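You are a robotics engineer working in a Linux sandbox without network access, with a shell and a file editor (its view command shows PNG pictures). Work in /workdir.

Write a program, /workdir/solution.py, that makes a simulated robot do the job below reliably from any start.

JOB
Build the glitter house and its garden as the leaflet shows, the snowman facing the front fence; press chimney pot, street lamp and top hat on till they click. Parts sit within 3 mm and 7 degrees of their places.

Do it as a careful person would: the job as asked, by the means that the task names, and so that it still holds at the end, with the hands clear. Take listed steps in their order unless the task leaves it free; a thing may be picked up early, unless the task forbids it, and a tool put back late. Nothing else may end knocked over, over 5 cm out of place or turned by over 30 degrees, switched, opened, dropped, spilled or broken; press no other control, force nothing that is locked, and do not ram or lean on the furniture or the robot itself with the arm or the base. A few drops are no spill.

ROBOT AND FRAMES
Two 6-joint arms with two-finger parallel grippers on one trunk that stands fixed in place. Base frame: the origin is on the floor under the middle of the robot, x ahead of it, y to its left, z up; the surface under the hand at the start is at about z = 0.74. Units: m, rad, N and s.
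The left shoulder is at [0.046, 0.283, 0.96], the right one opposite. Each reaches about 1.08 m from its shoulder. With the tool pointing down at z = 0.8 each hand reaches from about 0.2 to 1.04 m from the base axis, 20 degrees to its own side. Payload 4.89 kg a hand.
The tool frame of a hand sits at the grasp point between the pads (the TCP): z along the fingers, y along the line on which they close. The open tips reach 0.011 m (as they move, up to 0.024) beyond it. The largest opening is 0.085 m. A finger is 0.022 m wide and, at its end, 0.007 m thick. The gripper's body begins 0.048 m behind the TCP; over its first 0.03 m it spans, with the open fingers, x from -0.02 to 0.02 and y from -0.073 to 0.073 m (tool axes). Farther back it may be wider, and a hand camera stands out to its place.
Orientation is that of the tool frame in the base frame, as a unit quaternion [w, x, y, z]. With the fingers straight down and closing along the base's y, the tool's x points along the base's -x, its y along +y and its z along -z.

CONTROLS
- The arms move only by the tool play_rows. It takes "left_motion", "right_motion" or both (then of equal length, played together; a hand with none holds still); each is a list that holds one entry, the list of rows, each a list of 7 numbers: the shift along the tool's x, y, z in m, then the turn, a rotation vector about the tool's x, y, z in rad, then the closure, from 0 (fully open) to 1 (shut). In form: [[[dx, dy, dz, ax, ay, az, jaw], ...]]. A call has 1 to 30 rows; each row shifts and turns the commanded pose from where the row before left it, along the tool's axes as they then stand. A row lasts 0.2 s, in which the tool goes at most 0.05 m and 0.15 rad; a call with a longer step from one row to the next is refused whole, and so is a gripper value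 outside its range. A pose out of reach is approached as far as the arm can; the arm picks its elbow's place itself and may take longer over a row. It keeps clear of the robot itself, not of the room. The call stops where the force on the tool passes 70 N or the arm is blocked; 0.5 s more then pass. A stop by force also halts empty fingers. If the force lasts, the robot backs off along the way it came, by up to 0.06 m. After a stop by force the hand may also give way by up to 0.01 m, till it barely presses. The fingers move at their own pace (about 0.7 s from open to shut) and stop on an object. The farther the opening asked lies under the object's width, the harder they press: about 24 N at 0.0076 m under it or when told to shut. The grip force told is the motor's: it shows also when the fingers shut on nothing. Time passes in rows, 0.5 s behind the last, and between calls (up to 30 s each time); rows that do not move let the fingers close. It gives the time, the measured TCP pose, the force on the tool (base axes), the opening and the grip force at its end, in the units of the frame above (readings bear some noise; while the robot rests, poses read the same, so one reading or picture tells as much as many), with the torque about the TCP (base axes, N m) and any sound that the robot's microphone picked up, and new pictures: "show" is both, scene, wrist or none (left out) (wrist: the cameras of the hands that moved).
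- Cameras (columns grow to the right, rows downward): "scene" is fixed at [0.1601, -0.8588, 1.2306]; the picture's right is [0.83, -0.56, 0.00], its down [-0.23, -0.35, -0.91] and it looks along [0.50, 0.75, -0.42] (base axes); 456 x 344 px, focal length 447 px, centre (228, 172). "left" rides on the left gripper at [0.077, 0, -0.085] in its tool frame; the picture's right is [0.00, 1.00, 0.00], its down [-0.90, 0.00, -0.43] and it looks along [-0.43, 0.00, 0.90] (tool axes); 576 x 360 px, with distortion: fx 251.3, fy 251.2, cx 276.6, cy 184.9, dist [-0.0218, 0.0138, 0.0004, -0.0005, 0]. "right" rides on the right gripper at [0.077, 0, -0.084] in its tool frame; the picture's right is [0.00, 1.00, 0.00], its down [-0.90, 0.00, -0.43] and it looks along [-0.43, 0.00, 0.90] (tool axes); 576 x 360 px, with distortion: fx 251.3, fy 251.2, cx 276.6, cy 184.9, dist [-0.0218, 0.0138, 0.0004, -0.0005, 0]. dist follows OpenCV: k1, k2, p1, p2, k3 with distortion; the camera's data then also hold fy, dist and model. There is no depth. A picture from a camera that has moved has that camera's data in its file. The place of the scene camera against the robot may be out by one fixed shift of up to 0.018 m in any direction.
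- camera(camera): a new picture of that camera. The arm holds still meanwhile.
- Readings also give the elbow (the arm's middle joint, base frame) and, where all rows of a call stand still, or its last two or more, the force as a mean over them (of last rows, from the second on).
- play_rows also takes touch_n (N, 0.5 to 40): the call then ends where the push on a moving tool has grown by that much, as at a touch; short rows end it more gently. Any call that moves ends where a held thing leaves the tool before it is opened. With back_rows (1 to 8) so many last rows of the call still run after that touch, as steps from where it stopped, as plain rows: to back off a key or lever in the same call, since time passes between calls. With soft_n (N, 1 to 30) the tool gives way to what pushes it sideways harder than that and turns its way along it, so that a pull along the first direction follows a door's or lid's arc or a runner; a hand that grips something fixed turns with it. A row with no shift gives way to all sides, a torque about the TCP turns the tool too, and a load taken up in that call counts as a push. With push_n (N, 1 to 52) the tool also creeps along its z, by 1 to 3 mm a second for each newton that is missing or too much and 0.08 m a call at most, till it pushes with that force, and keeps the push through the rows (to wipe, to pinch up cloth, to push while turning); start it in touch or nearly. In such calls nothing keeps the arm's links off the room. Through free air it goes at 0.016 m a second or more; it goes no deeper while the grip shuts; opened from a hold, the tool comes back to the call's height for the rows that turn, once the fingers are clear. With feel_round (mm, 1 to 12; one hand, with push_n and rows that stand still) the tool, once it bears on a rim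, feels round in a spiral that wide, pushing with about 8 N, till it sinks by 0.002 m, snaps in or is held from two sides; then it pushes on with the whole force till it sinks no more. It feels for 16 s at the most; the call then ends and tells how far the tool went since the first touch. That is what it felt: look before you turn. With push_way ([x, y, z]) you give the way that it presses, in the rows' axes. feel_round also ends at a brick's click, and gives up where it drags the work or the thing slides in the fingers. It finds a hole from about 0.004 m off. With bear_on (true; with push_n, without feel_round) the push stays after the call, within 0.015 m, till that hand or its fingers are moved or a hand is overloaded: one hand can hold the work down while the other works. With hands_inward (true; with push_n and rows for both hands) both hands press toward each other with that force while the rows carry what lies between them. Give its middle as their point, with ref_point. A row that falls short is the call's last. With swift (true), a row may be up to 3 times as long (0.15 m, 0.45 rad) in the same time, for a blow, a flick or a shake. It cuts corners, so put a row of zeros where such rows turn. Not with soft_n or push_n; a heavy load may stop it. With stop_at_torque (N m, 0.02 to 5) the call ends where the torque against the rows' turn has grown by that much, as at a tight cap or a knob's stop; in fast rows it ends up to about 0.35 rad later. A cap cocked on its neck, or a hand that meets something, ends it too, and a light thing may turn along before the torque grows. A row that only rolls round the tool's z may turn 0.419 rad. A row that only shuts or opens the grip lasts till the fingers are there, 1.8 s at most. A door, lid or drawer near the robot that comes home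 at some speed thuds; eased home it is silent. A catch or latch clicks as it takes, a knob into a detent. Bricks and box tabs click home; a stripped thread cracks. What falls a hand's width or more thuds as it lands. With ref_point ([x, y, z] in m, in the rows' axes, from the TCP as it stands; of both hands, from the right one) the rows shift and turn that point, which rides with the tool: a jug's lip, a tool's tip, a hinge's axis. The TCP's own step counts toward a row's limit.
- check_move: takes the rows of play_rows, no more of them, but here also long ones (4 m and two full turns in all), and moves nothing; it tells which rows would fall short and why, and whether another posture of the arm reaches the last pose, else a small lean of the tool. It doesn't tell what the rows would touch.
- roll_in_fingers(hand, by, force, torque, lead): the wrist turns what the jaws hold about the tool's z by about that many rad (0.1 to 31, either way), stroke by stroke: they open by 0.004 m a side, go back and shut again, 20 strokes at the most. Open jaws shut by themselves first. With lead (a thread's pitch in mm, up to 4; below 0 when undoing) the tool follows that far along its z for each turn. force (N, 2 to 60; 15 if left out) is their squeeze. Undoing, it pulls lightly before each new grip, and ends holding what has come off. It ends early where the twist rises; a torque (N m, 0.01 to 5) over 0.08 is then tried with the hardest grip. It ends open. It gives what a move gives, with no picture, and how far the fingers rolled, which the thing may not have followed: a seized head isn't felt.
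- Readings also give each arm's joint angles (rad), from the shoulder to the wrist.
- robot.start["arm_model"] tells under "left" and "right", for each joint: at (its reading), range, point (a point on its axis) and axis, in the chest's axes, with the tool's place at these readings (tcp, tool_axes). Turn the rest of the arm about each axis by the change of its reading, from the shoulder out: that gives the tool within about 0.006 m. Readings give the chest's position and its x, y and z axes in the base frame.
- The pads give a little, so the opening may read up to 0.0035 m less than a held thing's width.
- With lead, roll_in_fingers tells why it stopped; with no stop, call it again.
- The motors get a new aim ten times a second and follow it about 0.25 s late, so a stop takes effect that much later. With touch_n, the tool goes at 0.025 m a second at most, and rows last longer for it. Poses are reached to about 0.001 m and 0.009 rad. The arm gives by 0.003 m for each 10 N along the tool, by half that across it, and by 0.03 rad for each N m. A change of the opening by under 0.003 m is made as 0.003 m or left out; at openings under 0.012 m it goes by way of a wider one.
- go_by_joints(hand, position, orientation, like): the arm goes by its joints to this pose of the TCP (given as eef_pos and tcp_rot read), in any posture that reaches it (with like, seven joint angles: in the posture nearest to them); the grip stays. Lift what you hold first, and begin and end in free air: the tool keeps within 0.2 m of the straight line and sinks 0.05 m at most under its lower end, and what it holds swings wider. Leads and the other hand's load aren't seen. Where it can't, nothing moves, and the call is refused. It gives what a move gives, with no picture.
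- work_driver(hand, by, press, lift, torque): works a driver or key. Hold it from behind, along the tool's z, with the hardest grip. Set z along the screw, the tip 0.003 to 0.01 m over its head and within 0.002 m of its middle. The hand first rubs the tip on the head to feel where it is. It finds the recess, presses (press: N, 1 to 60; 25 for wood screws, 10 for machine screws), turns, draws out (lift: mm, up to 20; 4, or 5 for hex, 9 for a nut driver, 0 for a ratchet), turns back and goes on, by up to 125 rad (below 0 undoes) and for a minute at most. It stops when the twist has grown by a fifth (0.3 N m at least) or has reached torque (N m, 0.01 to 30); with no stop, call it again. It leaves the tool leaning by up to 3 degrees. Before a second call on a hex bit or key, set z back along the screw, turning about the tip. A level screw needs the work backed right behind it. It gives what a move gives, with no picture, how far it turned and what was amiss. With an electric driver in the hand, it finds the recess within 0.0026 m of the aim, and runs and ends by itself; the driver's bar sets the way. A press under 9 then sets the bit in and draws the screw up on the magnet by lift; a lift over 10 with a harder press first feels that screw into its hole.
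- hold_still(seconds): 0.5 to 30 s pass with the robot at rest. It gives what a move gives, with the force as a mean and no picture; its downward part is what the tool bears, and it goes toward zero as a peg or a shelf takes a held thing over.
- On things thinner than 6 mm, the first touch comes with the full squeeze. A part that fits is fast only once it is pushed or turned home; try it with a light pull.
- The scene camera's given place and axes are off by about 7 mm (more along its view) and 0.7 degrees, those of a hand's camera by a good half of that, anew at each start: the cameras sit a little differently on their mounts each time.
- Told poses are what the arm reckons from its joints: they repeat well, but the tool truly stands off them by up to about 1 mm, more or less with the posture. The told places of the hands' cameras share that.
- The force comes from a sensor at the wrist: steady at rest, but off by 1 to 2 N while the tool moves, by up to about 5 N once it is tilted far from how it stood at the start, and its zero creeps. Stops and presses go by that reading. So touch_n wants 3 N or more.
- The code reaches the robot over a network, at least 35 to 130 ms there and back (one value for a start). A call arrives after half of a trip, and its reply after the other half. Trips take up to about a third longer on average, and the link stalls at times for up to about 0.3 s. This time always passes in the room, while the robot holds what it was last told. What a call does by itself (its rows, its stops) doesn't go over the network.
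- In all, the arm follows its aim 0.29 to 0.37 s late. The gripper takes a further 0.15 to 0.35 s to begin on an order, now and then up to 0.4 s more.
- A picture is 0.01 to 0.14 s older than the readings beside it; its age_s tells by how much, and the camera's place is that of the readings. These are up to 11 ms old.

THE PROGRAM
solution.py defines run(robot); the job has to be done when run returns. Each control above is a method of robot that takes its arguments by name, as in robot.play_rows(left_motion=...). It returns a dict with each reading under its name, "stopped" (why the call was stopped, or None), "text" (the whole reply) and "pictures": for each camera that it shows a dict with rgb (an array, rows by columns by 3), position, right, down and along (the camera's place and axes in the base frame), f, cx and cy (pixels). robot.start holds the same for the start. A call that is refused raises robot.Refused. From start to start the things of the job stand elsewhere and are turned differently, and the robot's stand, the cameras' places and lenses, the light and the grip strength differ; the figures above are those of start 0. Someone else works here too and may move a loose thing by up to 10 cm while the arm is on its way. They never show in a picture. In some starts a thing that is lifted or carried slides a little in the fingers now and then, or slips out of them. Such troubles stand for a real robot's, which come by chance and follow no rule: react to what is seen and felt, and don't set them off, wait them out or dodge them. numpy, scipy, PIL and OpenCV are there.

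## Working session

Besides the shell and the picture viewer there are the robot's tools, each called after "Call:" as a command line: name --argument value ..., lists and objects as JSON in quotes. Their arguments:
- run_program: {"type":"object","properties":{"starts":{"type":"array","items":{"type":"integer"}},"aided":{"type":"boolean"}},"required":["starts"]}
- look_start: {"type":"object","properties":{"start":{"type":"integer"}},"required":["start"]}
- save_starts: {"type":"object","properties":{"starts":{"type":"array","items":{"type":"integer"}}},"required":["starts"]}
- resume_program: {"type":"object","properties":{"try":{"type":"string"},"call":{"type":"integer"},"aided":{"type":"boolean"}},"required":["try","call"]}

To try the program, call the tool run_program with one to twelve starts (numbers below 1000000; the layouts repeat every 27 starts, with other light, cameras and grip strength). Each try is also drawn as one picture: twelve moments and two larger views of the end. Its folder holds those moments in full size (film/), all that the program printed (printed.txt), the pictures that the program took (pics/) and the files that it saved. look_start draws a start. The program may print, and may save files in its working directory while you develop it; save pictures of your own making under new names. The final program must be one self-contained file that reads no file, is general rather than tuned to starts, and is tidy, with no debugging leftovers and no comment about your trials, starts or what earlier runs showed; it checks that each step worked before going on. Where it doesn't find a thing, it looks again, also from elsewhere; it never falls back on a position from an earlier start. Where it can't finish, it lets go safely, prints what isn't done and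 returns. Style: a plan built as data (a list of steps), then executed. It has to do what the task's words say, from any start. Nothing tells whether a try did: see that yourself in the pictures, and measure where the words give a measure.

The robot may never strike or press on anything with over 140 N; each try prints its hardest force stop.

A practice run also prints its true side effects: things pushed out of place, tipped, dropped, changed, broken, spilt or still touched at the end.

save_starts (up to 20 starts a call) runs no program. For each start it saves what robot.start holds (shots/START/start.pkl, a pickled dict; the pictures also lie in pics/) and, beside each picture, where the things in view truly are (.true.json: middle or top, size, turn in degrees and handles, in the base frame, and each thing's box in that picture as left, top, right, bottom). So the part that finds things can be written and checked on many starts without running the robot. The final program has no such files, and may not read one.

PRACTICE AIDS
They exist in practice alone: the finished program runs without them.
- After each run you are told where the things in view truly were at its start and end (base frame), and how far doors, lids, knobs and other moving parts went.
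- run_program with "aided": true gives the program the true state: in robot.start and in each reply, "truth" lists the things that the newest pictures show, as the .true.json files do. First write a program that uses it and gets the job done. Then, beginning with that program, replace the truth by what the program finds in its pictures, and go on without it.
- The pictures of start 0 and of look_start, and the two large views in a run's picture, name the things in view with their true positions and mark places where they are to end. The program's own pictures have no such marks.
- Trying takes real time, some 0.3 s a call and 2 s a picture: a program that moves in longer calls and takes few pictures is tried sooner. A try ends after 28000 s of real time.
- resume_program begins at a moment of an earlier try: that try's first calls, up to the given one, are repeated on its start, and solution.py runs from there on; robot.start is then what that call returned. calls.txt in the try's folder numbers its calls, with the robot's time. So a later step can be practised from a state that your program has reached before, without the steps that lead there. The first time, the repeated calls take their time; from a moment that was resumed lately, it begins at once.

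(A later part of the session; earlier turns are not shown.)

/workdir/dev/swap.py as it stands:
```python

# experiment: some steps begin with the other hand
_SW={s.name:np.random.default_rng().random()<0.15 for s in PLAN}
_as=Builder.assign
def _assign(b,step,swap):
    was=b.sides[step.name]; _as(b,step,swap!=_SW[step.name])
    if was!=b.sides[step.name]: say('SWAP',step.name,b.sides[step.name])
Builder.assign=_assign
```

Call:
run_program --starts '[3001,3003,3005,3007,3009,3011,3013,3015,3017,3019,3021,3023]'

```text
start 3001: the program ran to its end; ended at 2467 s after 1107 calls; force stops 0; side effects: none; picture: runs/047_start3001/film.png
truly, at the start (base frame, m): side wall middle [0.736, 0.255, 0.778], turned -90.0 degrees; side wall middle [0.666, 0.255, 0.778], turned -90.0 degrees; back gable middle [0.736, 0.162, 0.798], turned -90.0 degrees; door gable middle [0.666, 0.162, 0.798], turned -90.0 degrees; garden gate middle [0.596, 0.162, 0.772], turned -90.0 degrees; picket fence middle [0.596, 0.255, 0.769], turned -90.0 degrees; picket fence middle [0.596, 0.34, 0.769], turned -90.0 degrees; picket fence middle [0.666, 0.34, 0.769], turned -90.0 degrees; picket fence middle [0.736, 0.34, 0.769], turned -90.0 degrees; small glitter tree middle [0.666, -0.38, 0.777], turned -90.0 degrees; small glitter tree middle [0.581, -0.489, 0.768], turned 86.0 degrees; tall glitter tree middle [0.731, -0.486, 0.774], turned 38.0 degrees; battery tea light middle [0.582, -0.245, 0.769], turned 141.0 degrees; glitter roof middle [0.702, -0.266, 0.788], turned -73.0 degrees; snowman middle [0.601, -0.31, 0.778], turned -90.0 degrees; chimney pot middle [0.534, -0.175, 0.757], turned 29.0 degrees
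truly, at the end (base frame, m): side wall middle [0.7, -0.044, 0.782], turned -180.0 degrees; back gable middle [0.73, -0.009, 0.802], turned -90.0 degrees; door gable middle [0.67, -0.009, 0.802], turned -90.0 degrees; garden gate middle [0.596, -0.01, 0.776], turned -90.0 degrees; picket fence middle [0.596, -0.123, 0.773], turned -90.0 degrees; picket fence middle [0.596, -0.064, 0.773], turned -90.0 degrees; picket fence middle [0.596, 0.044, 0.773], turned 90.0 degrees; picket fence middle [0.632, -0.167, 0.773], turned 180.0 degrees; small glitter tree middle [0.724, -0.15, 0.781], turned -120.0 degrees; small glitter tree middle [0.655, 0.056, 0.781], turned -48.0 degrees; tall glitter tree middle [0.724, -0.09, 0.787], turned -174.0 degrees; glitter roof middle [0.701, -0.009, 0.842], turned 90.0 degrees; snowman middle [0.657, -0.115, 0.782], turned -91.0 degrees; chimney pot middle [0.701, -0.009, 0.882], turned -3.0 degrees; street lamp middle [0.632, -0.054, 0.799], turned -157.0 degrees; top hat middle [0.657, -0.115, 0.813], turned 112.0 degrees
The house and its garden are built.

start 3003: the program ran to its end; ended at 2984 s after 1172 calls; force stops 0; side effects: none; picture: runs/047_start3003/film.png
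truly, at the start (base frame, m): side wall middle [0.636, 0.255, 0.778], turned -90.0 degrees; side wall middle [0.566, 0.255, 0.778], turned -90.0 degrees; back gable middle [0.636, 0.162, 0.798], turned -90.0 degrees; door gable middle [0.566, 0.162, 0.798], turned -90.0 degrees; garden gate middle [0.496, 0.162, 0.772], turned -90.0 degrees; picket fence middle [0.496, 0.255, 0.769], turned -90.0 degrees; picket fence middle [0.496, 0.34, 0.769], turned -90.0 degrees; picket fence middle [0.566, 0.34, 0.769], turned -90.0 degrees; picket fence middle [0.636, 0.34, 0.769], turned -90.0 degrees; small glitter tree middle [0.531, -0.455, 0.762], turned 164.0 degrees; small glitter tree middle [0.444, -0.147, 0.777], turned 179.0 degrees; tall glitter tree middle [0.651, -0.421, 0.783], turned 154.0 degrees; battery tea light middle [0.523, -0.247, 0.769], turned 93.0 degrees; glitter roof middle [0.608, -0.272, 0.788], turned -90.0 degrees; snowman middle [0.501, -0.31, 0.778], turned -90.0 degrees; chimney pot middle [0.419, -0.274, 0.748], turned 83.0 degrees
truly, at the end (base frame, m): side wall middle [0.601, -0.045, 0.782], turned 0.0 degrees; back gable middle [0.631, -0.01, 0.802], turned -90.0 degrees; door gable middle [0.571, -0.01, 0.802], turned -90.0 degrees; garden gate middle [0.497, -0.01, 0.776], turned 90.0 degrees; picket fence middle [0.497, -0.123, 0.773], turned -90.0 degrees; picket fence middle [0.497, 0.044, 0.773], turned -90.0 degrees; picket fence middle [0.497, -0.064, 0.773], turned 90.0 degrees; picket fence middle [0.533, -0.167, 0.773], turned -179.0 degrees; small glitter tree middle [0.557, 0.056, 0.781], turned -146.0 degrees; small glitter tree middle [0.625, -0.151, 0.781], turned -118.0 degrees; tall glitter tree middle [0.625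, -0.09, 0.787], turned -54.0 degrees; glitter roof middle [0.602, -0.01, 0.842], turned -90.0 degrees; snowman middle [0.557, -0.117, 0.782], turned -92.0 degrees; chimney pot middle [0.602, -0.01, 0.882], turned 70.0 degrees; street lamp middle [0.533, -0.054, 0.799], turned 137.0 degrees; top hat middle [0.557, -0.117, 0.813], turned -160.0 degrees
The house and its garden are built.

start 3005: the program ran to its end; ended at 2021 s after 1031 calls; force stops 1, the hardest at 70 N; side effects: none; picture: runs/047_start3005/film.png
truly, at the start (base frame, m): side wall middle [0.586, 0.255, 0.778], turned -90.0 degrees; side wall middle [0.516, 0.255, 0.778], turned -90.0 degrees; back gable middle [0.586, 0.162, 0.798], turned -90.0 degrees; door gable middle [0.516, 0.162, 0.798], turned -90.0 degrees; garden gate middle [0.446, 0.162, 0.772], turned -90.0 degrees; picket fence middle [0.446, 0.255, 0.769], turned -90.0 degrees; picket fence middle [0.446, 0.34, 0.769], turned -90.0 degrees; picket fence middle [0.516, 0.34, 0.769], turned -90.0 degrees; picket fence middle [0.586, 0.34, 0.769], turned -90.0 degrees; small glitter tree middle [0.485, -0.309, 0.762], turned -39.0 degrees; small glitter tree middle [0.382, -0.452, 0.777], turned -46.0 degrees; tall glitter tree middle [0.586, -0.38, 0.783], turned -90.0 degrees; battery tea light middle [0.435, -0.222, 0.769], turned -50.0 degrees; glitter roof middle [0.551, -0.257, 0.788], turned 115.0 degrees; snowman middle [0.454, -0.299, 0.778], turned -38.0 degrees; chimney pot middle [0.385, -0.346, 0.757], turned 132.0 degrees
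truly, at the end (base frame, m): side wall middle [0.552, -0.045, 0.782], turned 180.0 degrees; back gable middle [0.582, -0.01, 0.802], turned -90.0 degrees; door gable middle [0.522, -0.01, 0.802], turned -90.0 degrees; garden gate middle [0.448, -0.011, 0.776], turned -90.0 degrees; picket fence middle [0.448, -0.123, 0.773], turned -90.0 degrees; picket fence middle [0.448, 0.044, 0.773], turned 90.0 degrees; picket fence middle [0.448, -0.065, 0.773], turned -90.0 degrees; picket fence middle [0.484, -0.168, 0.773], turned 180.0 degrees; small glitter tree middle [0.508, 0.056, 0.781], turned -60.0 degrees; small glitter tree middle [0.576, -0.15, 0.781], turned 1.0 degrees; tall glitter tree middle [0.576, -0.091, 0.787], turned -12.0 degrees; glitter roof middle [0.552, -0.01, 0.842], turned -90.0 degrees; snowman middle [0.508, -0.116, 0.782], turned -89.0 degrees; chimney pot middle [0.552, -0.01, 0.882], turned 129.0 degrees; street lamp middle [0.484, -0.054, 0.799], turned 166.0 degrees; top hat middle [0.508, -0.116, 0.813], turned 149.0 degrees
The house and its garden are built.

start 3007: the program ran to its end; ended at 3037 s after 1248 calls; force stops 0; side effects: none; picture: runs/047_start3007/film.png
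truly, at the start (base frame, m): side wall middle [0.636, 0.355, 0.778], turned -90.0 degrees; side wall middle [0.566, 0.355, 0.778], turned -90.0 degrees; back gable middle [0.636, 0.262, 0.798], turned -90.0 degrees; door gable middle [0.566, 0.262, 0.798], turned -90.0 degrees; garden gate middle [0.496, 0.262, 0.772], turned -90.0 degrees; picket fence middle [0.496, 0.355, 0.769], turned -90.0 degrees; picket fence middle [0.496, 0.44, 0.769], turned -90.0 degrees; picket fence middle [0.566, 0.44, 0.769], turned -90.0 degrees; picket fence middle [0.636, 0.44, 0.769], turned -90.0 degrees; small glitter tree middle [0.438, -0.216, 0.777], turned -57.0 degrees; small glitter tree middle [0.43, -0.278, 0.777], turned -76.0 degrees; tall glitter tree middle [0.637, -0.356, 0.783], turned -96.0 degrees; battery tea light middle [0.452, -0.118, 0.769], turned 177.0 degrees; glitter roof middle [0.608, -0.172, 0.788], turned -90.0 degrees; snowman middle [0.503, -0.244, 0.778], turned -107.0 degrees; chimney pot middle [0.442, -0.374, 0.757], turned -90.0 degrees
truly, at the end (base frame, m): side wall middle [0.602, 0.055, 0.782], turned 180.0 degrees; back gable middle [0.632, 0.089, 0.802], turned -90.0 degrees; door gable middle [0.572, 0.089, 0.802], turned -90.0 degrees; garden gate middle [0.498, 0.089, 0.776], turned -90.0 degrees; picket fence middle [0.498, -0.024, 0.773], turned -90.0 degrees; picket fence middle [0.498, 0.143, 0.773], turned 90.0 degrees; picket fence middle [0.498, 0.035, 0.773], turned 90.0 degrees; picket fence middle [0.534, -0.068, 0.773], turned -179.0 degrees; small glitter tree middle [0.558, 0.155, 0.781], turned 24.0 degrees; small glitter tree middle [0.626, -0.051, 0.781], turned -60.0 degrees; tall glitter tree middle [0.626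, 0.009, 0.787], turned -14.0 degrees; glitter roof middle [0.602, 0.089, 0.842], turned 90.0 degrees; snowman middle [0.558, -0.017, 0.782], turned -90.0 degrees; chimney pot middle [0.602, 0.089, 0.882], turned 149.0 degrees; street lamp middle [0.534, 0.045, 0.799], turned -155.0 degrees; top hat middle [0.558, -0.017, 0.813], turned 103.0 degrees
The house and its garden are built.

start 3009: the program ran to its end; ended at 2856 s after 1221 calls; force stops 0; side effects: house tree1 on the floor; picture: runs/047_start3009/film.png
truly, at the start (base frame, m): side wall middle [0.736, 0.255, 0.778], turned -90.0 degrees; side wall middle [0.666, 0.255, 0.778], turned -90.0 degrees; back gable middle [0.736, 0.162, 0.798], turned -90.0 degrees; door gable middle [0.666, 0.162, 0.798], turned -90.0 degrees; garden gate middle [0.596, 0.162, 0.772], turned -90.0 degrees; picket fence middle [0.596, 0.255, 0.769], turned -90.0 degrees; picket fence middle [0.596, 0.34, 0.769], turned -90.0 degrees; picket fence middle [0.666, 0.34, 0.769], turned -90.0 degrees; picket fence middle [0.736, 0.34, 0.769], turned -90.0 degrees; small glitter tree middle [0.673, -0.457, 0.762], turned 154.0 degrees; small glitter tree middle [0.725, -0.557, 0.753], turned 165.0 degrees; tall glitter tree middle [0.736, -0.38, 0.783], turned -90.0 degrees; battery tea light middle [0.64, -0.232, 0.769], turned -36.0 degrees; glitter roof middle [0.735, -0.277, 0.788], turned 86.0 degrees; snowman middle [0.601, -0.31, 0.778], turned -90.0 degrees; chimney pot middle [0.747, -0.426, 0.757], turned -62.0 degrees
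truly, at the end (base frame, m): side wall middle [0.702, -0.045, 0.782], turned 180.0 degrees; back gable middle [0.732, -0.011, 0.802], turned -90.0 degrees; door gable middle [0.672, -0.01, 0.802], turned -90.0 degrees; garden gate middle [0.598, -0.01, 0.776], turned 89.0 degrees; picket fence middle [0.598, -0.123, 0.773], turned 90.0 degrees; picket fence middle [0.599, 0.044, 0.773], turned -91.0 degrees; picket fence middle [0.598, -0.064, 0.773], turned 90.0 degrees; picket fence middle [0.633, -0.167, 0.773], turned 179.0 degrees; small glitter tree middle [0.659, 0.055, 0.781], turned -59.0 degrees; small glitter tree middle [0.069, -0.546, 0.014], turned -53.0 degrees; tall glitter tree middle [0.726, -0.091, 0.787], turned -104.0 degrees; glitter roof middle [0.703, -0.01, 0.842], turned 90.0 degrees; snowman middle [0.658, -0.116, 0.782], turned -89.0 degrees; chimney pot middle [0.703, -0.01, 0.882], turned -139.0 degrees; street lamp middle [0.634, -0.054, 0.799], turned 62.0 degrees; top hat middle [0.658, -0.116, 0.813], turned 138.0 degrees
FAILED back tree
Not done: back tree

start 3011: the program ran to its end; ended at 1841 s after 808 calls; force stops 0; side effects: none; picture: runs/047_start3011/film.png
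truly, at the start (base frame, m): side wall middle [0.736, 0.305, 0.778], turned -90.0 degrees; side wall middle [0.666, 0.305, 0.778], turned -90.0 degrees; back gable middle [0.736, 0.212, 0.798], turned -90.0 degrees; door gable middle [0.666, 0.212, 0.798], turned -90.0 degrees; garden gate middle [0.596, 0.212, 0.772], turned -90.0 degrees; picket fence middle [0.596, 0.305, 0.769], turned -90.0 degrees; picket fence middle [0.596, 0.39, 0.769], turned -90.0 degrees; picket fence middle [0.666, 0.39, 0.769], turned -90.0 degrees; picket fence middle [0.736, 0.39, 0.769], turned -90.0 degrees; small glitter tree middle [0.543, -0.179, 0.777], turned -173.0 degrees; small glitter tree middle [0.612, -0.376, 0.777], turned -121.0 degrees; tall glitter tree middle [0.736, -0.33, 0.783], turned -90.0 degrees; battery tea light middle [0.618, -0.176, 0.769], turned 26.0 degrees; glitter roof middle [0.708, -0.222, 0.788], turned -90.0 degrees; snowman middle [0.601, -0.26, 0.778], turned -90.0 degrees; chimney pot middle [0.763, -0.418, 0.757], turned -146.0 degrees
truly, at the end (base frame, m): side wall middle [0.702, 0.005, 0.782], turned 180.0 degrees; side wall middle [0.702, 0.073, 0.782], turned 0.0 degrees; back gable middle [0.732, 0.039, 0.802], turned -90.0 degrees; door gable middle [0.671, 0.039, 0.802], turned -90.0 degrees; garden gate middle [0.597, 0.039, 0.776], turned 90.0 degrees; picket fence middle [0.597, -0.073, 0.773], turned 90.0 degrees; picket fence middle [0.597, -0.015, 0.773], turned -90.0 degrees; picket fence middle [0.598, 0.093, 0.773], turned 90.0 degrees; picket fence middle [0.633, -0.118, 0.773], turned 179.0 degrees; small glitter tree middle [0.725, -0.101, 0.781], turned -149.0 degrees; small glitter tree middle [0.657, 0.105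, 0.781], turned 178.0 degrees; tall glitter tree middle [0.725, -0.041, 0.787], turned -4.0 degrees; glitter roof middle [0.701, 0.039, 0.842], turned -90.0 degrees; snowman middle [0.657, -0.067, 0.782], turned -91.0 degrees; chimney pot middle [0.701, 0.039, 0.882], turned -143.0 degrees; street lamp middle [0.633, -0.005, 0.799], turned 154.0 degrees
The house and its garden are built.

start 3013: the program ran to its end; ended at 2355 s after 1018 calls; force stops 0; side effects: none; picture: runs/047_start3013/film.png
truly, at the start (base frame, m): side wall middle [0.736, 0.255, 0.778], turned -90.0 degrees; side wall middle [0.666, 0.255, 0.778], turned -90.0 degrees; back gable middle [0.736, 0.162, 0.798], turned -90.0 degrees; door gable middle [0.666, 0.162, 0.798], turned -90.0 degrees; garden gate middle [0.596, 0.162, 0.772], turned -90.0 degrees; picket fence middle [0.596, 0.255, 0.769], turned -90.0 degrees; picket fence middle [0.596, 0.34, 0.769], turned -90.0 degrees; picket fence middle [0.666, 0.34, 0.769], turned -90.0 degrees; picket fence middle [0.736, 0.34, 0.769], turned -90.0 degrees; small glitter tree middle [0.54, -0.394, 0.777], turned 157.0 degrees; small glitter tree middle [0.541, -0.157, 0.777], turned 139.0 degrees; tall glitter tree middle [0.547, -0.468, 0.783], turned 4.0 degrees; battery tea light middle [0.616, -0.258, 0.769], turned -134.0 degrees; glitter roof middle [0.741, -0.274, 0.784], turned 174.0 degrees; snowman middle [0.601, -0.31, 0.778], turned -90.0 degrees; chimney pot middle [0.55, -0.25, 0.757], turned 15.0 degrees
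truly, at the end (base frame, m): side wall middle [0.701, -0.045, 0.782], turned -180.0 degrees; back gable middle [0.731, -0.011, 0.802], turned -90.0 degrees; door gable middle [0.672, -0.011, 0.802], turned -90.0 degrees; garden gate middle [0.598, -0.011, 0.776], turned 90.0 degrees; picket fence middle [0.598, -0.124, 0.773], turned -90.0 degrees; picket fence middle [0.598, -0.065, 0.773], turned -90.0 degrees; picket fence middle [0.597, 0.043, 0.773], turned 90.0 degrees; picket fence middle [0.633, -0.168, 0.773], turned 180.0 degrees; small glitter tree middle [0.658, 0.055, 0.781], turned 102.0 degrees; small glitter tree middle [0.725, -0.151, 0.781], turned -178.0 degrees; tall glitter tree middle [0.726, -0.091, 0.787], turned 130.0 degrees; glitter roof middle [0.701, -0.011, 0.842], turned -90.0 degrees; snowman middle [0.658, -0.117, 0.782], turned -90.0 degrees; chimney pot middle [0.701, -0.011, 0.882], turned 55.0 degrees; street lamp middle [0.634, -0.055, 0.799], turned 121.0 degrees; top hat middle [0.658, -0.117, 0.813], turned 160.0 degrees
The house and its garden are built.

start 3015: the program ran to its end; ended at 1879 s after 857 calls; force stops 0; side effects: none; picture: runs/047_start3015/film.png
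truly, at the start (base frame, m): side wall middle [0.736, 0.255, 0.778], turned -90.0 degrees; side wall middle [0.666, 0.255, 0.778], turned -90.0 degrees; back gable middle [0.736, 0.162, 0.798], turned -90.0 degrees; door gable middle [0.666, 0.162, 0.798], turned -90.0 degrees; garden gate middle [0.596, 0.162, 0.772], turned -90.0 degrees; picket fence middle [0.596, 0.255, 0.769], turned -90.0 degrees; picket fence middle [0.596, 0.34, 0.769], turned -90.0 degrees; picket fence middle [0.666, 0.34, 0.769], turned -90.0 degrees; picket fence middle [0.736, 0.34, 0.769], turned -90.0 degrees; small glitter tree middle [0.547, -0.389, 0.777], turned -112.0 degrees; small glitter tree middle [0.594, -0.55, 0.753], turned 157.0 degrees; tall glitter tree middle [0.736, -0.38, 0.783], turned -90.0 degrees; battery tea light middle [0.601, -0.242, 0.769], turned -90.0 degrees; glitter roof middle [0.708, -0.272, 0.788], turned -90.0 degrees; snowman middle [0.601, -0.31, 0.778], turned -90.0 degrees; chimney pot middle [0.692, -0.445, 0.757], turned -143.0 degrees
truly, at the end (base frame, m): side wall middle [0.7, -0.045, 0.782], turned -180.0 degrees; back gable middle [0.73, -0.01, 0.802], turned -90.0 degrees; door gable middle [0.67, -0.01, 0.802], turned -90.0 degrees; garden gate middle [0.596, -0.011, 0.776], turned 90.0 degrees; picket fence middle [0.596, -0.124, 0.773], turned -90.0 degrees; picket fence middle [0.596, -0.065, 0.773], turned -90.0 degrees; picket fence middle [0.596, 0.043, 0.773], turned 90.0 degrees; picket fence middle [0.632, -0.168, 0.773], turned 180.0 degrees; small glitter tree middle [0.724, -0.151, 0.781], turned -71.0 degrees; small glitter tree middle [0.656, 0.056, 0.781], turned -90.0 degrees; tall glitter tree middle [0.724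, -0.09, 0.787], turned -6.0 degrees; glitter roof middle [0.7, -0.01, 0.842], turned 90.0 degrees; snowman middle [0.657, -0.117, 0.782], turned -90.0 degrees; chimney pot middle [0.7, -0.01, 0.882], turned -145.0 degrees; street lamp middle [0.632, -0.055, 0.799], turned 73.0 degrees; top hat middle [0.657, -0.117, 0.813], turned -178.0 degrees
The house and its garden are built.

start 3017: the program ran to its end; ended at 6391 s after 2466 calls; force stops 1, the hardest at 87 N; side effects: house snowman on the floor; picture: runs/047_start3017/film.png
truly, at the start (base frame, m): side wall middle [0.686, 0.355, 0.778], turned -90.0 degrees; side wall middle [0.616, 0.355, 0.778], turned -90.0 degrees; back gable middle [0.686, 0.262, 0.798], turned -90.0 degrees; door gable middle [0.616, 0.262, 0.798], turned -90.0 degrees; garden gate middle [0.546, 0.262, 0.772], turned -90.0 degrees; picket fence middle [0.546, 0.355, 0.769], turned -90.0 degrees; picket fence middle [0.546, 0.44, 0.769], turned -90.0 degrees; picket fence middle [0.616, 0.44, 0.769], turned -90.0 degrees; picket fence middle [0.686, 0.44, 0.769], turned -90.0 degrees; small glitter tree middle [0.484, -0.102, 0.777], turned 96.0 degrees; small glitter tree middle [0.504, -0.31, 0.777], turned 18.0 degrees; tall glitter tree middle [0.494, -0.244, 0.783], turned -15.0 degrees; battery tea light middle [0.551, -0.142, 0.769], turned -90.0 degrees; glitter roof middle [0.658, -0.172, 0.788], turned -90.0 degrees; snowman middle [0.551, -0.21, 0.778], turned -90.0 degrees; chimney pot middle [0.724, -0.372, 0.748], turned 77.0 degrees
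truly, at the end (base frame, m): side wall middle [0.653, 0.055, 0.782], turned 180.0 degrees; back gable middle [0.683, 0.09, 0.802], turned -90.0 degrees; door gable middle [0.624, 0.09, 0.802], turned -90.0 degrees; garden gate middle [0.55, 0.09, 0.776], turned -90.0 degrees; picket fence middle [0.549, 0.036, 0.773], turned 90.0 degrees; picket fence middle [0.55, 0.144, 0.773], turned -90.0 degrees; picket fence middle [0.549, -0.022, 0.773], turned 89.0 degrees; picket fence middle [0.585, -0.067, 0.773], turned -180.0 degrees; small glitter tree middle [0.677, -0.05, 0.781], turned 61.0 degrees; small glitter tree middle [0.61, 0.156, 0.781], turned -45.0 degrees; tall glitter tree middle [0.677, 0.01, 0.787], turned 31.0 degrees; glitter roof middle [0.654, 0.09, 0.842], turned 90.0 degrees; snowman middle [0.288, -0.199, 0.013], turned 68.0 degrees; chimney pot middle [0.654, 0.09, 0.882], turned 107.0 degrees; street lamp middle [0.585, 0.046, 0.799], turned 179.0 degrees; top hat middle [0.611, -0.015, 0.761], turned -67.0 degrees
FAILED top hat
Not done: snowman, top hat

start 3019: the program ran to its end; ended at 4935 s after 2261 calls; force stops 1, the hardest at 72 N; side effects: none; picture: runs/047_start3019/film.png
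truly, at the start (base frame, m): side wall middle [0.636, 0.205, 0.778], turned -90.0 degrees; side wall middle [0.566, 0.205, 0.778], turned -90.0 degrees; back gable middle [0.636, 0.112, 0.798], turned -90.0 degrees; door gable middle [0.566, 0.112, 0.798], turned -90.0 degrees; garden gate middle [0.496, 0.112, 0.772], turned -90.0 degrees; picket fence middle [0.496, 0.205, 0.769], turned -90.0 degrees; picket fence middle [0.496, 0.29, 0.769], turned -90.0 degrees; picket fence middle [0.566, 0.29, 0.769], turned -90.0 degrees; picket fence middle [0.636, 0.29, 0.769], turned -90.0 degrees; small glitter tree middle [0.504, -0.506, 0.762], turned 4.0 degrees; small glitter tree middle [0.446, -0.517, 0.777], turned 67.0 degrees; tall glitter tree middle [0.527, -0.528, 0.783], turned 24.0 degrees; battery tea light middle [0.485, -0.279, 0.769], turned 158.0 degrees; glitter roof middle [0.608, -0.322, 0.788], turned -90.0 degrees; snowman middle [0.501, -0.36, 0.778], turned -90.0 degrees; chimney pot middle [0.46, -0.373, 0.757], turned 117.0 degrees
truly, at the end (base frame, m): side wall middle [0.601, -0.026, 0.782], turned 180.0 degrees; side wall middle [0.601, -0.095, 0.782], turned 0.0 degrees; back gable middle [0.631, -0.06, 0.802], turned -90.0 degrees; door gable middle [0.571, -0.06, 0.802], turned -90.0 degrees; garden gate middle [0.497, -0.06, 0.776], turned -90.0 degrees; picket fence middle [0.497, -0.174, 0.773], turned -90.0 degrees; picket fence middle [0.497, -0.006, 0.773], turned -90.0 degrees; picket fence middle [0.497, -0.115, 0.773], turned -90.0 degrees; picket fence middle [0.533, -0.218, 0.773], turned 179.0 degrees; small glitter tree middle [0.557, 0.005, 0.781], turned -151.0 degrees; small glitter tree middle [0.628, -0.161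, 0.781], turned -48.0 degrees; tall glitter tree middle [0.674, -0.094, 0.759], turned 180.0 degrees; glitter roof middle [0.66, -0.18, 0.772], turned 170.0 degrees; snowman middle [0.557, -0.166, 0.782], turned -90.0 degrees; chimney pot middle [0.46, -0.373, 0.757], turned 117.0 degrees; street lamp middle [0.533, -0.105, 0.799], turned 173.0 degrees
FAILED roof
FAILED tall tree
FAILED back tree
Not done: roof, chimney pot, tall tree, back tree

start 3021: the program ran to its end; ended at 2422 s after 966 calls; force stops 0; side effects: none; picture: runs/047_start3021/film.png
truly, at the start (base frame, m): side wall middle [0.686, 0.355, 0.778], turned -90.0 degrees; side wall middle [0.616, 0.355, 0.778], turned -90.0 degrees; back gable middle [0.686, 0.262, 0.798], turned -90.0 degrees; door gable middle [0.616, 0.262, 0.798], turned -90.0 degrees; garden gate middle [0.546, 0.262, 0.772], turned -90.0 degrees; picket fence middle [0.546, 0.355, 0.769], turned -90.0 degrees; picket fence middle [0.546, 0.44, 0.769], turned -90.0 degrees; picket fence middle [0.616, 0.44, 0.769], turned -90.0 degrees; picket fence middle [0.686, 0.44, 0.769], turned -90.0 degrees; small glitter tree middle [0.616, -0.28, 0.777], turned -90.0 degrees; small glitter tree middle [0.595, -0.343, 0.777], turned -179.0 degrees; tall glitter tree middle [0.686, -0.28, 0.783], turned -90.0 degrees; battery tea light middle [0.566, -0.158, 0.769], turned 106.0 degrees; glitter roof middle [0.658, -0.172, 0.788], turned -90.0 degrees; snowman middle [0.551, -0.21, 0.778], turned -90.0 degrees; chimney pot middle [0.5, -0.265, 0.757], turned 116.0 degrees
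truly, at the end (base frame, m): side wall middle [0.652, 0.055, 0.782], turned 0.0 degrees; back gable middle [0.682, 0.09, 0.802], turned -90.0 degrees; door gable middle [0.622, 0.089, 0.802], turned -90.0 degrees; garden gate middle [0.548, 0.089, 0.776], turned 90.0 degrees; picket fence middle [0.547, -0.023, 0.773], turned 90.0 degrees; picket fence middle [0.548, 0.036, 0.773], turned -90.0 degrees; picket fence middle [0.547, 0.144, 0.773], turned 90.0 degrees; picket fence middle [0.584, -0.067, 0.773], turned 180.0 degrees; small glitter tree middle [0.607, 0.156, 0.781], turned -164.0 degrees; small glitter tree middle [0.675, -0.05, 0.781], turned -134.0 degrees; tall glitter tree middle [0.676, 0.01, 0.787], turned 2.0 degrees; glitter roof middle [0.651, 0.09, 0.842], turned -90.0 degrees; snowman middle [0.607, -0.016, 0.782], turned -92.0 degrees; chimney pot middle [0.651, 0.09, 0.882], turned -21.0 degrees; street lamp middle [0.583, 0.046, 0.799], turned 153.0 degrees; top hat middle [0.607, -0.016, 0.813], turned -129.0 degrees
The house and its garden are built.

start 3023: the program ran to its end; ended at 1866 s after 853 calls; force stops 0; side effects: none; picture: runs/047_start3023/film.png
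truly, at the start (base frame, m): side wall middle [0.636, 0.255, 0.778], turned -90.0 degrees; side wall middle [0.566, 0.255, 0.778], turned -90.0 degrees; back gable middle [0.636, 0.162, 0.798], turned -90.0 degrees; door gable middle [0.566, 0.162, 0.798], turned -90.0 degrees; garden gate middle [0.496, 0.162, 0.772], turned -90.0 degrees; picket fence middle [0.496, 0.255, 0.769], turned -90.0 degrees; picket fence middle [0.496, 0.34, 0.769], turned -90.0 degrees; picket fence middle [0.566, 0.34, 0.769], turned -90.0 degrees; picket fence middle [0.636, 0.34, 0.769], turned -90.0 degrees; small glitter tree middle [0.621, -0.431, 0.777], turned -45.0 degrees; small glitter tree middle [0.499, -0.38, 0.777], turned -90.0 degrees; tall glitter tree middle [0.431, -0.474, 0.783], turned -51.0 degrees; battery tea light middle [0.524, -0.254, 0.769], turned 165.0 degrees; glitter roof middle [0.608, -0.272, 0.788], turned -90.0 degrees; snowman middle [0.499, -0.331, 0.778], turned 134.0 degrees; chimney pot middle [0.452, -0.34, 0.757], turned 25.0 degrees
truly, at the end (base frame, m): side wall middle [0.6, -0.045, 0.782], turned 0.0 degrees; back gable middle [0.63, -0.01, 0.802], turned -90.0 degrees; door gable middle [0.57, -0.01, 0.802], turned -90.0 degrees; garden gate middle [0.496, -0.01, 0.776], turned 90.0 degrees; picket fence middle [0.496, -0.124, 0.773], turned -90.0 degrees; picket fence middle [0.496, -0.065, 0.773], turned -90.0 degrees; picket fence middle [0.496, 0.044, 0.773], turned -90.0 degrees; picket fence middle [0.532, -0.168, 0.773], turned 0.0 degrees; small glitter tree middle [0.624, -0.151, 0.781], turned 1.0 degrees; small glitter tree middle [0.556, 0.055, 0.781], turned 166.0 degrees; tall glitter tree middle [0.624, -0.091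, 0.787], turned 44.0 degrees; glitter roof middle [0.6, -0.01, 0.842], turned 90.0 degrees; snowman middle [0.556, -0.116, 0.782], turned -93.0 degrees; chimney pot middle [0.6, -0.01, 0.882], turned 52.0 degrees; street lamp middle [0.532, -0.055, 0.799], turned -167.0 degrees; top hat middle [0.556, -0.116, 0.813], turned 49.0 degrees
The house and its garden are built.
```

```bash
cd /workdir; for d in runs/047_*; do echo "$d slips $(grep -c SLIP $d/log.txt) swaps $(grep -c SWAP $d/log.txt) prints $(grep -c PRINT $d/log.txt)"; done; grep -h "force\b.*70\|passed\|stopped.*force" runs/047_*/log.txt | cut -c1-200 | head; grep -n "SLIP\|SWAP\|FAILED\|PRINT" runs/047_start3009/log.txt | cut -c1-150
```

```text
runs/047_start3001 slips 7 swaps 1 prints 9
runs/047_start3003 slips 9 swaps 4 prints 11
runs/047_start3005 slips 1 swaps 2 prints 5
runs/047_start3007 slips 8 swaps 2 prints 13
runs/047_start3009 slips 10 swaps 0 prints 18
runs/047_start3011 slips 4 swaps 0 prints 5
runs/047_start3013 slips 8 swaps 3 prints 9
runs/047_start3015 slips 3 swaps 1 prints 5
runs/047_start3017 slips 11 swaps 8 prints 36
runs/047_start3019 slips 8 swaps 8 prints 41
runs/047_start3021 slips 7 swaps 4 prints 8
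runs/047_start3023 slips 4 swaps 3 prints 5
[801 1604 2157]   stopped stopped in row 1 (left hand): the force on the tool passed its limit at 70 N (the readings are from after the stop); the commanded pose is now the mea
[464 1268 1699]   stopped stopped in row 1 (left hand): the force on the tool passed its limit at 87 N (the readings are from after the stop); the commanded pose is now the mea
[465 1269 1702] PRINT back gable: the left hand was stopped: stopped in row 1 (left hand): the force on the tool passed its limit at 87 N (the readings are from after the stop); the commanded pose is 
[730 1808 2228]   stopped stopped in row 1 (right hand): the force on the tool passed its limit at 72 N (the readings are from after the stop); the commanded pose is now the me
27:[70 192 424] SLIP tea light [ -20.5 -192.2   56.2] t180 y-180 
29:[72 195 427] PRINT tea light: the part left the right hand
42:[132 332 589] SLIP right wall [ 49.8  81.1 165.3] t180 y-154 
44:[134 335 592] PRINT right wall: the part left the left hand
60:[196 469 765] SLIP left wall [ 29.9 130.3 164.2] t180 y154 
62:[198 472 768] PRINT left wall: the part left the left hand
87:[294 684 1059] SLIP back gable [ 74.   30.1 126.2] t180 y-90 still held
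99:[321 758 1276] PRINT back gable: slid
135:[461 1060 1623] SLIP tall tree [  74.2 -295.    61.2] t180 y-161 
137:[463 1063 1625] PRINT tall tree: the part left the right hand
152:[520 1188 1757] PRINT back tree: the part left the right hand
159:[546 1256 1843] PRINT back tree: it is not where it was last seen
164:[576 1331 1911] PRINT back tree: it is not where it was last seen
172:[628 1451 2019] PRINT back tree: it is not where it was last seen
179:[661 1548 2129] PRINT back tree: it is not where it was last seen
180:[661 1548 2129] FAILED back tree hopeless
186:[683 1595 2181] SLIP left tree [  -3.3 -134.   130.8] t156 y110 
188:[685 1598 2183] PRINT left tree: the part left the right hand
198:[731 1693 2293] PRINT left tree: it has been moved
216:[807 1844 2477] SLIP street lamp [-38.8 -66.   85.9] t136 y175 
218:[809 1846 2479] PRINT street lamp: the part left the right hand
233:[867 1966 2611] PRINT snowman: the part left the right hand
262:[985 2231 2917] SLIP right fence [-64.4  91.7  99.9] t180 y-90 
264:[987 2234 2919] PRINT right fence: the part left the left hand
278:[1044 2393 3122] SLIP middle fence [-44.4  73.2 110.5] t160 y90 
280:[1046 2395 3124] PRINT middle fence: the part left the left hand
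295:[1105 2558 3332] SLIP left fence [-64.3 150.   81. ] t180 y130 
297:[1107 2560 3333] PRINT left fence: the part left the left hand
321:[1221 2856 3713] PRINT Not done: back tree
```

```bash
cd /workdir; sed -n 140,160p runs/047_start3009/log.txt | cut -c1-190; echo; grep -n -B16 -A5 "passed its limit" runs/047_start3005/log.txt | cut -c1-190 | head -40; echo; grep -n -B14 -A6 "passed its limit at 87 N (the readings are from after the stop); the commanded pose is now the mea" runs/047_start3017/log.txt | cut -c1-190 | head -30
```

```text
[481 1098 1666] move 2.2 take 0.6 lean 56 open 49 leave 0.5 lean 50 open 53 to [ 64. -50.  -9.] t0 y75
[487 1116 1682] picked gap 36.7 f 18
[491 1123 1690] inhand v117 tall tree 0.60 moved [ 0.   0.3 -1.2] | prior - | fit -
[494 1131 1703]   touch [0.3 0.5 1.6] [-1.4  3.2 -0.5]
[501 1145 1717] close v118 tall tree 0.78 [ 64.1 -49.6  -9. ] t0 y74 -
[501 1145 1717] == STEP back tree
[507 1162 1734] close v121 back tree 0.79 [  70.4 -490.3   -0.7] t108 y82 -
[509 1162 1736] move 2.9 take 1.4 lean 58 open 39 leave 0.4 lean 50 open 49 to [  64. -110.   -9.] t0 y15
[516 1181 1750] picked gap 32.0 f 18
[518 1184 1754]   heard thud
[518 1184 1754]   stopped stopped in row 3 (right hand): the held thing left the tool; the commanded pose is now the measured one
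[520 1188 1757]   MOVEFAIL [  12.3 -367.6   37.9] 128.7734011232266 [-1.5  3.8 -0.6] [  50.2 -113.7   63.7] t130 y-165
[520 1188 1757] PRINT back tree: the part left the right hand
[530 1211 1788] search v125 back tree 0.25 [   6.2 -485.   -20.6] t34 y20
[535 1226 1805] close v129 back tree NONE
[535 1226 1808] search v125 back tree 0.01 None
[541 1241 1826] search v131 back tree 0.73 [ -86.9 -496.2  -19.9] t34 y21
[544 1254 1838]   heard thud, thud
[546 1256 1843] close v134 back tree NONE
[546 1256 1843] PRINT back tree: it is not where it was last seen
[554 1272 1859] search v137 back tree 0.01 None

175-[642 1389 1848]   MOVEFAIL [ -0.5 241.6 -22.1] 146.72880440401207 [ 0.3  0.1 -0.2] [-64.   83.8  86.9] t180 y90
176-[642 1389 1848] PRINT left fence: the part left the left hand
177-[653 1411 1908] search v146 left fence 1.08 [-70.5 375.7   7.9] t118 y-1
178-[658 1452 1946] close v150 left fence 1.03 [-70.4 376.    8.6] t118 y0 -
179-[684 1452 1966] move 0.8 take 0.2 lean 18 open 74 leave 0.2 lean 10 open 72 to [-30. 395.   1.] t90 y90
180-[691 1480 1978]   down [-0.1 -0.  -3.6]
181-[693 1484 1983] picked gap 56.0 f 38
182-[697 1490 1990] inhand v153 fence 0.23 moved [0.  0.2 0.9] | prior - | fit -
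183-[700 1496 2000]   touch [-0.2 -0.1  1.5] [ 0.6 -0.3  0.4]
184-[709 1514 2039] close v155 left fence 1.12 [-28.7 407.9   8.6] t135 y-90 -
185-[739 1514 2067] move 1.9 take 1.3 lean 45 open 68 leave 0.1 lean 0 open 72 to [-60. 250.   1.] t90 y-63
186-[744 1543 2077]   stopped stopped in row 1 (left hand): the held thing left the tool; the commanded pose is now the measured one
187-[745 1544 2078] PRINT left fence: the fingers closed to 47 mm
188-[757 1564 2097] cal share 1.00 [ 0.6 -0.3 -0.2] t0 y-0 [ 2.2 -5.2 -0.4]
189-[766 1581 2129] close v163 left fence 1.06 [-23.6 407.9   8.7] t135 y-90 -
190-[796 1581 2148] move 2.0 take 1.3 lean 45 open 68 leave 0.1 lean 0 open 72 to [-60. 250.   1.] t90 y-63
191:[801 1604 2157]   stopped stopped in row 1 (left hand): the force on the tool passed its limit at 70 N (the readings are from after the stop); the commanded pose is now the mea
192-[802 1606 2159] PRINT left fence: the fingers closed to 47 mm
193-[810 1623 2186] close v167 left fence 1.12 [-27.4 407.8   8.5] t135 y-90 -
194-[840 1623 2209] move 2.0 take 1.3 lean 45 open 68 leave 0.2 lean 0 open 72 to [-30. 185.   1.] t90 y-90
195-[846 1650 2223] PRINT left fence: the fingers closed to 48 mm
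196-[853 1665 2242] close v171 left fence 1.15 [-22.  408.2   4.8] t134 y-91 -

127-[420 1178 1574] picked gap 4.8 f 36
128-[424 1187 1584]   free [-3.2 -0.3 12.3] [ 0.2 -0.4  0.1]
129-[428 1192 1595]   touch [-0.2  0.   8.1] [-0.4  0.2 -0.3]
130-[429 1194 1599]   push 8 [-0.  -0.7  7.6] [-3.3 -1.8  6.9]
131-[430 1196 1606]   stopped stopped in row 5 (left hand): it sank and bears again, or is held from two sides; the commanded pose is now the measured one
132-[431 1198 1609]   push 10 feel_round [-1.1 -0.4 -0.6] [-0.1 -0.4 -0.6]
133-[438 1214 1628] close v130 door gable 0.60 [11.  29.9 -9. ] t0 y0 -
134-[438 1214 1628] == STEP back gable
135-[445 1233 1646] close v133 back gable 0.64 [ 75.2 202.3 -13. ] t0 y-0 -
136-[447 1233 1648] move 0.3 take 0.1 lean 0 open 23 leave 0.2 lean 0 open 21 to [70. 30. -9.] t0 y0
137-[455 1254 1672]   touch [ -0.8   0.  -10.5] [-2.4 -1.9 -0.1]
138-[457 1258 1681] picked gap 4.8 f 36
139-[460 1264 1690] SLIP back gable [ 74.7 201.6  73.4] t180 y-90 still held
140-[461 1265 1692]   MOVEFAIL [-0.5 -0.  -0.1] 1.7075472925031877e-06 [-0.2 -0.4 -1.2] [ 74.7 201.6 105.2] t180 y-90
141:[464 1268 1699]   stopped stopped in row 1 (left hand): the force on the tool passed its limit at 87 N (the readings are from after the stop); the commanded pose is now the mea
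142-[465 1269 1702]   MOVEFAIL [ 3.5 -0.3 14.9] 1.2693960061729535 [-1.  -1.5  2.7] [ 75.2 202.5  90. ] t180 y-90
143:[465 1269 1702] PRINT back gable: the left hand was stopped: stopped in row 1 (left hand): the force on the tool passed its limit at 87 N (the readings are from after the stop); the comm
144-[467 1272 1708]   touch [  0.2   0.2 300.1] [-1.   0.2  0. ]
145-[479 1297 1736] search v137 back gable 0.63 [ 75.7 202.  -13. ] t0 y0
146-[484 1308 1746] close v141 back gable 0.61 [ 75.3 201.9 -13. ] t0 y-0 -
147-[486 1308 1747] move 0.4 take 0.1 lean 0 open 23 leave 0.2 lean 0 open 21 to [70. 30. -9.] t0 y0
148-[493 1325 1764]   touch [ -0.4  -0.2 -10.7] [-4.3 -1.   0.1]
149-[495 1329 1772] picked gap 4.8 f 36
```

```bash
cd /workdir; awk '/== STEP snowman/{f=1} f' runs/047_start3017/log.txt | cut -c1-170 | head -120
```

```text
[915 2240 2840] == STEP snowman
[921 2256 2855] close v238 snowman 0.51 [ -59.7 -270.4  -13. ] t0 y0 -
[923 2256 2863] move 0.4 take 0.1 lean 0 open 44 leave 0.2 lean 0 open 42 to [ -4. -76.  -9.] t0 y0
[929 2274 2876] picked gap 26.0 f 24
[932 2278 2881] inhand v241 snowman 0.42 moved [-0.   0.1 -0. ] | prior - | fit -
[935 2285 2891]   touch [ 0.2 -0.6 -0. ] [ 0.3  0.5 -0.1]
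[941 2296 2902] close v242 snowman 0.49 [ -3.7 -76.1  -9.2] t0 y-1 -
[941 2296 2902] == STEP top hat
[948 2311 2916] close v245 top hat 0.66 [ -82.2 -448.1  -16.6] t27 y-76 -
[950 2311 2919] move 0.8 take 0.3 lean 27 open 34 leave 0.1 lean 0 open 32 to [ -3.7 -76.1  41.8] t0 y0
[956 2325 2928] picked gap 15.6 f 36
[959 2331 2936] inhand v248 top hat 0.69 moved [0.6 0.  1.2] | prior - | fit -
[959 2331 2936]   TWO [2.9 0.  0.3]
[962 2337 2946]   touch [0.5 0.5 8.2] [0.  0.5 0.2]
[966 2344 2959]   touch [ 4.9 -0.2  3.7] [ 1.6  0.5 -0.2]
[969 2351 2970]   free [ -1.7   0.5 -12.9] [ 0.6  0.3 -0.4]
[970 2353 2973]   push 8 [ -1.7   0.5 -29.5] [-0.1  0.3  0.4]
[971 2355 2980]   push 13 [ -1.5   0.5 -45. ] [-4.9 -2.8 20.7]
[972 2357 2995]   push 18 [ -1.5   0.5 -44.9] [-3.7 -2.1 16.1]
[980 2374 3017] close v249 top hat NONE
[980 2374 3017] PRINT top hat: it is not where it was last seen
[980 2374 3017] == STEP snowman
[988 2390 3033] search v252 top hat 0.38 [ 38.7 -24.6  27.6] t150 y-80
[992 2400 3042] close v255 top hat NONE
[992 2400 3044] search v252 top hat 0.00 None
[1002 2426 3068] search v257 top hat 0.28 [ 50.5 -13.2   9.3] t148 y-180
[1006 2437 3078] close v261 top hat NONE
[1006 2437 3082] search v257 top hat 0.18 [106.    9.   -3.6] t148 y140
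[1011 2454 3098] close v263 top hat NONE
[1011 2454 3103] search v257 top hat 0.00 None
[1019 2476 3124] search v265 top hat 0.00 None
[1021 2485 3133] search v269 top hat 0.22 [129.5 352.9   3.2] t121 y-100
[1021 2485 3133] close v268 top hat NONE
[1021 2485 3136] search v269 top hat 0.00 None
[1029 2508 3165] close v272 snowman 0.53 [-28.  -73.8   0.4] t0 y-1 -
[1031 2508 3172] move 0.4 take 0.1 lean 0 open 44 leave 0.2 lean 0 open 42 to [ -4. -76.  -9.] t0 y0
[1037 2527 3188] picked gap 26.0 f 23
[1040 2529 3191] inhand v275 snowman 0.44 moved [-0.1  0.3 -0.5] | prior - | fit -
[1043 2535 3202]   touch [ 0.4 -0.  15.3] [0.7 1.  0.5]
[1044 2537 3207]   push 8 [ 0.4 -0.1 15.2] [1.3 1.8 6.9]
[1045 2554 3283]   push 10 feel_round [ 3.4 -0.4 14.2] [-1.5  2.5  7.5]
[1050 2562 3295]   touch [ 1.8  1.9 14.2] [0.5 1.  0.3]
[1051 2564 3300]   push 8 [ 1.8  1.9 14.1] [0.6 1.5 7.1]
[1052 2581 3370]   push 10 feel_round [ 1.4  4.8 13.4] [-2.4  0.1  9.4]
[1057 2589 3385]   touch [-1.4 -1.  13.6] [0.  0.9 0.5]
[1058 2591 3391]   push 8 [-1.1 -0.8 13.5] [-1.1  0.6  6.8]
[1059 2608 3467]   push 10 feel_round [-1.1  2.  12.9] [-1.9  0.8  6.3]
[1064 2612 3475] inhand v276 snowman 0.43 moved [ 0.3 -0.   1.1] | prior - | fit -
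[1067 2620 3487]   touch [ 0.1 -0.4 -2.4] [0.3 1.1 0.2]
[1068 2621 3489] PRINT snowman: it found no way in
[1075 2635 3503] close v278 snowman 0.52 [-27.9 -73.6   0.2] t0 y-5 -
[1077 2635 3509] move 0.5 take 0.1 lean 0 open 44 leave 0.2 lean 0 open 42 to [ -4. -76.  -9.] t0 y0
[1083 2654 3525] picked gap 25.5 f 23
[1086 2656 3528] inhand v281 snowman 0.42 moved [0.1 0.1 0.7] | prior - | fit -
[1089 2662 3540]   touch [ 0.2  0.  15.2] [0.1 0.5 0. ]
[1090 2664 3547]   push 8 [ 0.5  0.3 15.1] [-1.5  0.   6.8]
[1091 2681 3620]   push 10 feel_round [ 4.1  0.1 14.1] [0.5 2.5 6.4]
[1096 2688 3633]   touch [ 1.9  1.7 14.3] [0.1 0.7 0.3]
[1097 2690 3640]   push 8 [ 2.2  1.9 14.1] [-2.3 -0.1  8.6]
[1098 2707 3713]   push 10 feel_round [ 5.5  1.1 13.6] [-0.2  3.   6.3]
[1103 2715 3727]   touch [-1.2 -1.4 13.8] [0.1 0.4 0.8]
[1104 2717 3731]   push 8 [-0.9 -1.1 13.7] [-1.1 -0.3  8.8]
[1105 2734 3802]   push 10 feel_round [-0.5  2.4 13.3] [-1.5  0.   6.5]
[1110 2738 3810] inhand v282 snowman 0.34 moved [ 0.3 -0.2  1.1] | prior - | fit -
[1113 2746 3821]   touch [ 0.5 -0.5 -1.9] [-0.2  0.2  0.3]
[1114 2747 3824] PRINT snowman: it found no way in
[1121 2761 3838] close v284 snowman 0.54 [-26.7 -73.8   0.3] t0 y-9 -
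[1123 2761 3841] move 0.5 take 0.1 lean 0 open 44 leave 0.2 lean 0 open 42 to [ -4. -76.  -9.] t0 y0
[1129 2778 3857] picked gap 25.5 f 23
[1132 2781 3861] inhand v287 snowman 0.40 moved [-0.   0.1  0.3] | prior - | fit -
[1135 2787 3874]   touch [ 0.3 -0.1 15.6] [0.4 0.6 0.1]
[1136 2789 3880]   push 8 [ 0.6  0.  15.5] [-1.2 -0.2  6.7]
[1137 2806 3955]   push 10 feel_round [ 0.4  3.2 14.5] [-1.2  0.6  6.3]
[1142 2813 3969]   touch [ 1.9  1.6 14.7] [0.5 0.8 0.4]
[1143 2815 3975]   push 8 [ 1.9  1.6 14.6] [-1.2  0.3  9.3]
[1144 2832 4038]   push 10 feel_round [ 2.   5.2 13.9] [-1.7 -0.6  9.7]
[1149 2840 4049]   touch [-0.8 -1.2 14. ] [0.3 1.  0.9]
[1150 2842 4054]   push 8 [-0.6 -1.1 13.9] [-0.8  0.   6.9]
[1151 2859 4109]   push 10 feel_round [-0.7  2.2 13.6] [-1.7 -0.2  6.4]
[1156 2864 4115] inhand v288 snowman 0.32 moved [ 0.  -0.   0.8] | prior - | fit -
[1159 2871 4123]   touch [ 0.1 -0.4 -1.7] [0.8 0.7 0.1]
[1160 2873 4125] PRINT snowman: it found no way in
[1173 2890 4137] cal share 0.97 [ 1.1  0.4 -0.2] t0 y0 [ 3.8 -8.3  2.4]
[1179 2904 4150] search v293 snowman 0.23 [-52.  -50.6   4. ] t90 y71
[1184 2919 4162] close v296 snowman NONE
[1184 2919 4166] search v293 snowman 0.00 None
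[1192 2943 4184] search v298 snowman 0.00 None
[1196 2959 4198] search v302 snowman 0.28 [169.9 297.7   9. ] t90 y-170
[1200 2970 4208] close v304 snowman NONE
[1200 2970 4213] search v302 snowman 0.28 [124.5 277.2  -9. ] t90 y70
[1204 2984 4224] close v306 snowman NONE
[1204 2984 4229] search v302 snowman 0.18 [103.9 266.3   9. ] t90 y71
[1208 2998 4240] close v308 snowman NONE
[1216 3013 4256] search v310 snowman 0.00 None
[1216 3013 4256] PRINT snowman: it is not where it was last seen
[1225 3042 4280] search v313 snowman 0.46 [-25.3 -73.5   0. ] t0 y-141
[1230 3063 4296] close v317 snowman 0.54 [-26.7 -73.5   0.3] t0 y-12 -
[1232 3063 4299] move 0.6 take 0.1 lean 0 open 44 leave 0.2 lean 0 open 42 to [ -4. -76.  -9.] t0 y0
[1238 3079 4313] picked gap 25.5 f 23
[1241 3082 4316] inhand v320 snowman 0.39 moved [ 0.2 -0.1  1. ] | prior - | fit -
[1244 3088 4327]   touch [ 0.4  0.1 15.2] [0.6 0.2 0.7]
[1245 3090 4332]   push 8 [ 0.4 -0.  15.1] [-0.9 -0.4  7. ]
[1246 3107 4394]   push 10 feel_round [ 3.5 -0.  14.7] [-1.2  2.7  8.3]
[1251 3114 4406]   touch [ 1.3  1.7 14.7] [0.8 0.3 0.4]
[1252 3116 4411]   push 8 [ 1.6  1.8 14.6] [-0.9 -0.6  7.1]
[1253 3133 4479]   push 10 feel_round [ 5.2  2.  13.8] [-1.   2.5  8.9]
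[1258 3141 4492]   touch [-0.3 -1.7 14.4] [0.6 0.2 0.7]
[1259 3143 4497]   push 8 [-0.4 -1.6 14.2] [2.5 0.1 6.3]
[1260 3160 4561]   push 10 feel_round [-0.5  2.  13.7] [-2.2 -0.1  6.5]
[1265 3165 4568] inhand v321 snowman 0.36 moved [ 0.2 -0.1  1.3] | prior - | fit -
[1268 3173 4579]   touch [ 0.2 -0.1 -1.6] [0.2 0.7 0.3]
[1269 3174 4581] PRINT snowman: it found no way in
[1272 3181 4585] SWAP snowman left
[1278 3193 4598] close v323 snowman 0.57 [-25.4 -73.8   1.3] t0 y-17 -
[1280 3193 4601] move 0.6 take 0.2 lean 20 open 44 leave 0.2 lean 20 open 42 to [ -4. -76.  -9.] t0 y0
[1286 3210 4615] picked gap 26.0 f 23
[1289 3213 4618] inhand v326 snowman 0.29 moved [ 1.2  1.1 -2.1] | prior - | fit -
[1292 3219 4628]   touch [-0.1 -0.5 16.4] [ 0.9 -0.1 -1.3]
[1293 3221 4633]   push 8 [-0.1 -0.8 16.2] [1.4 0.2 6.9]
[1294 3238 4697]   push 10 feel_round [ 2.9 -0.6 15.1] [0.4 2.3 7.6]
```

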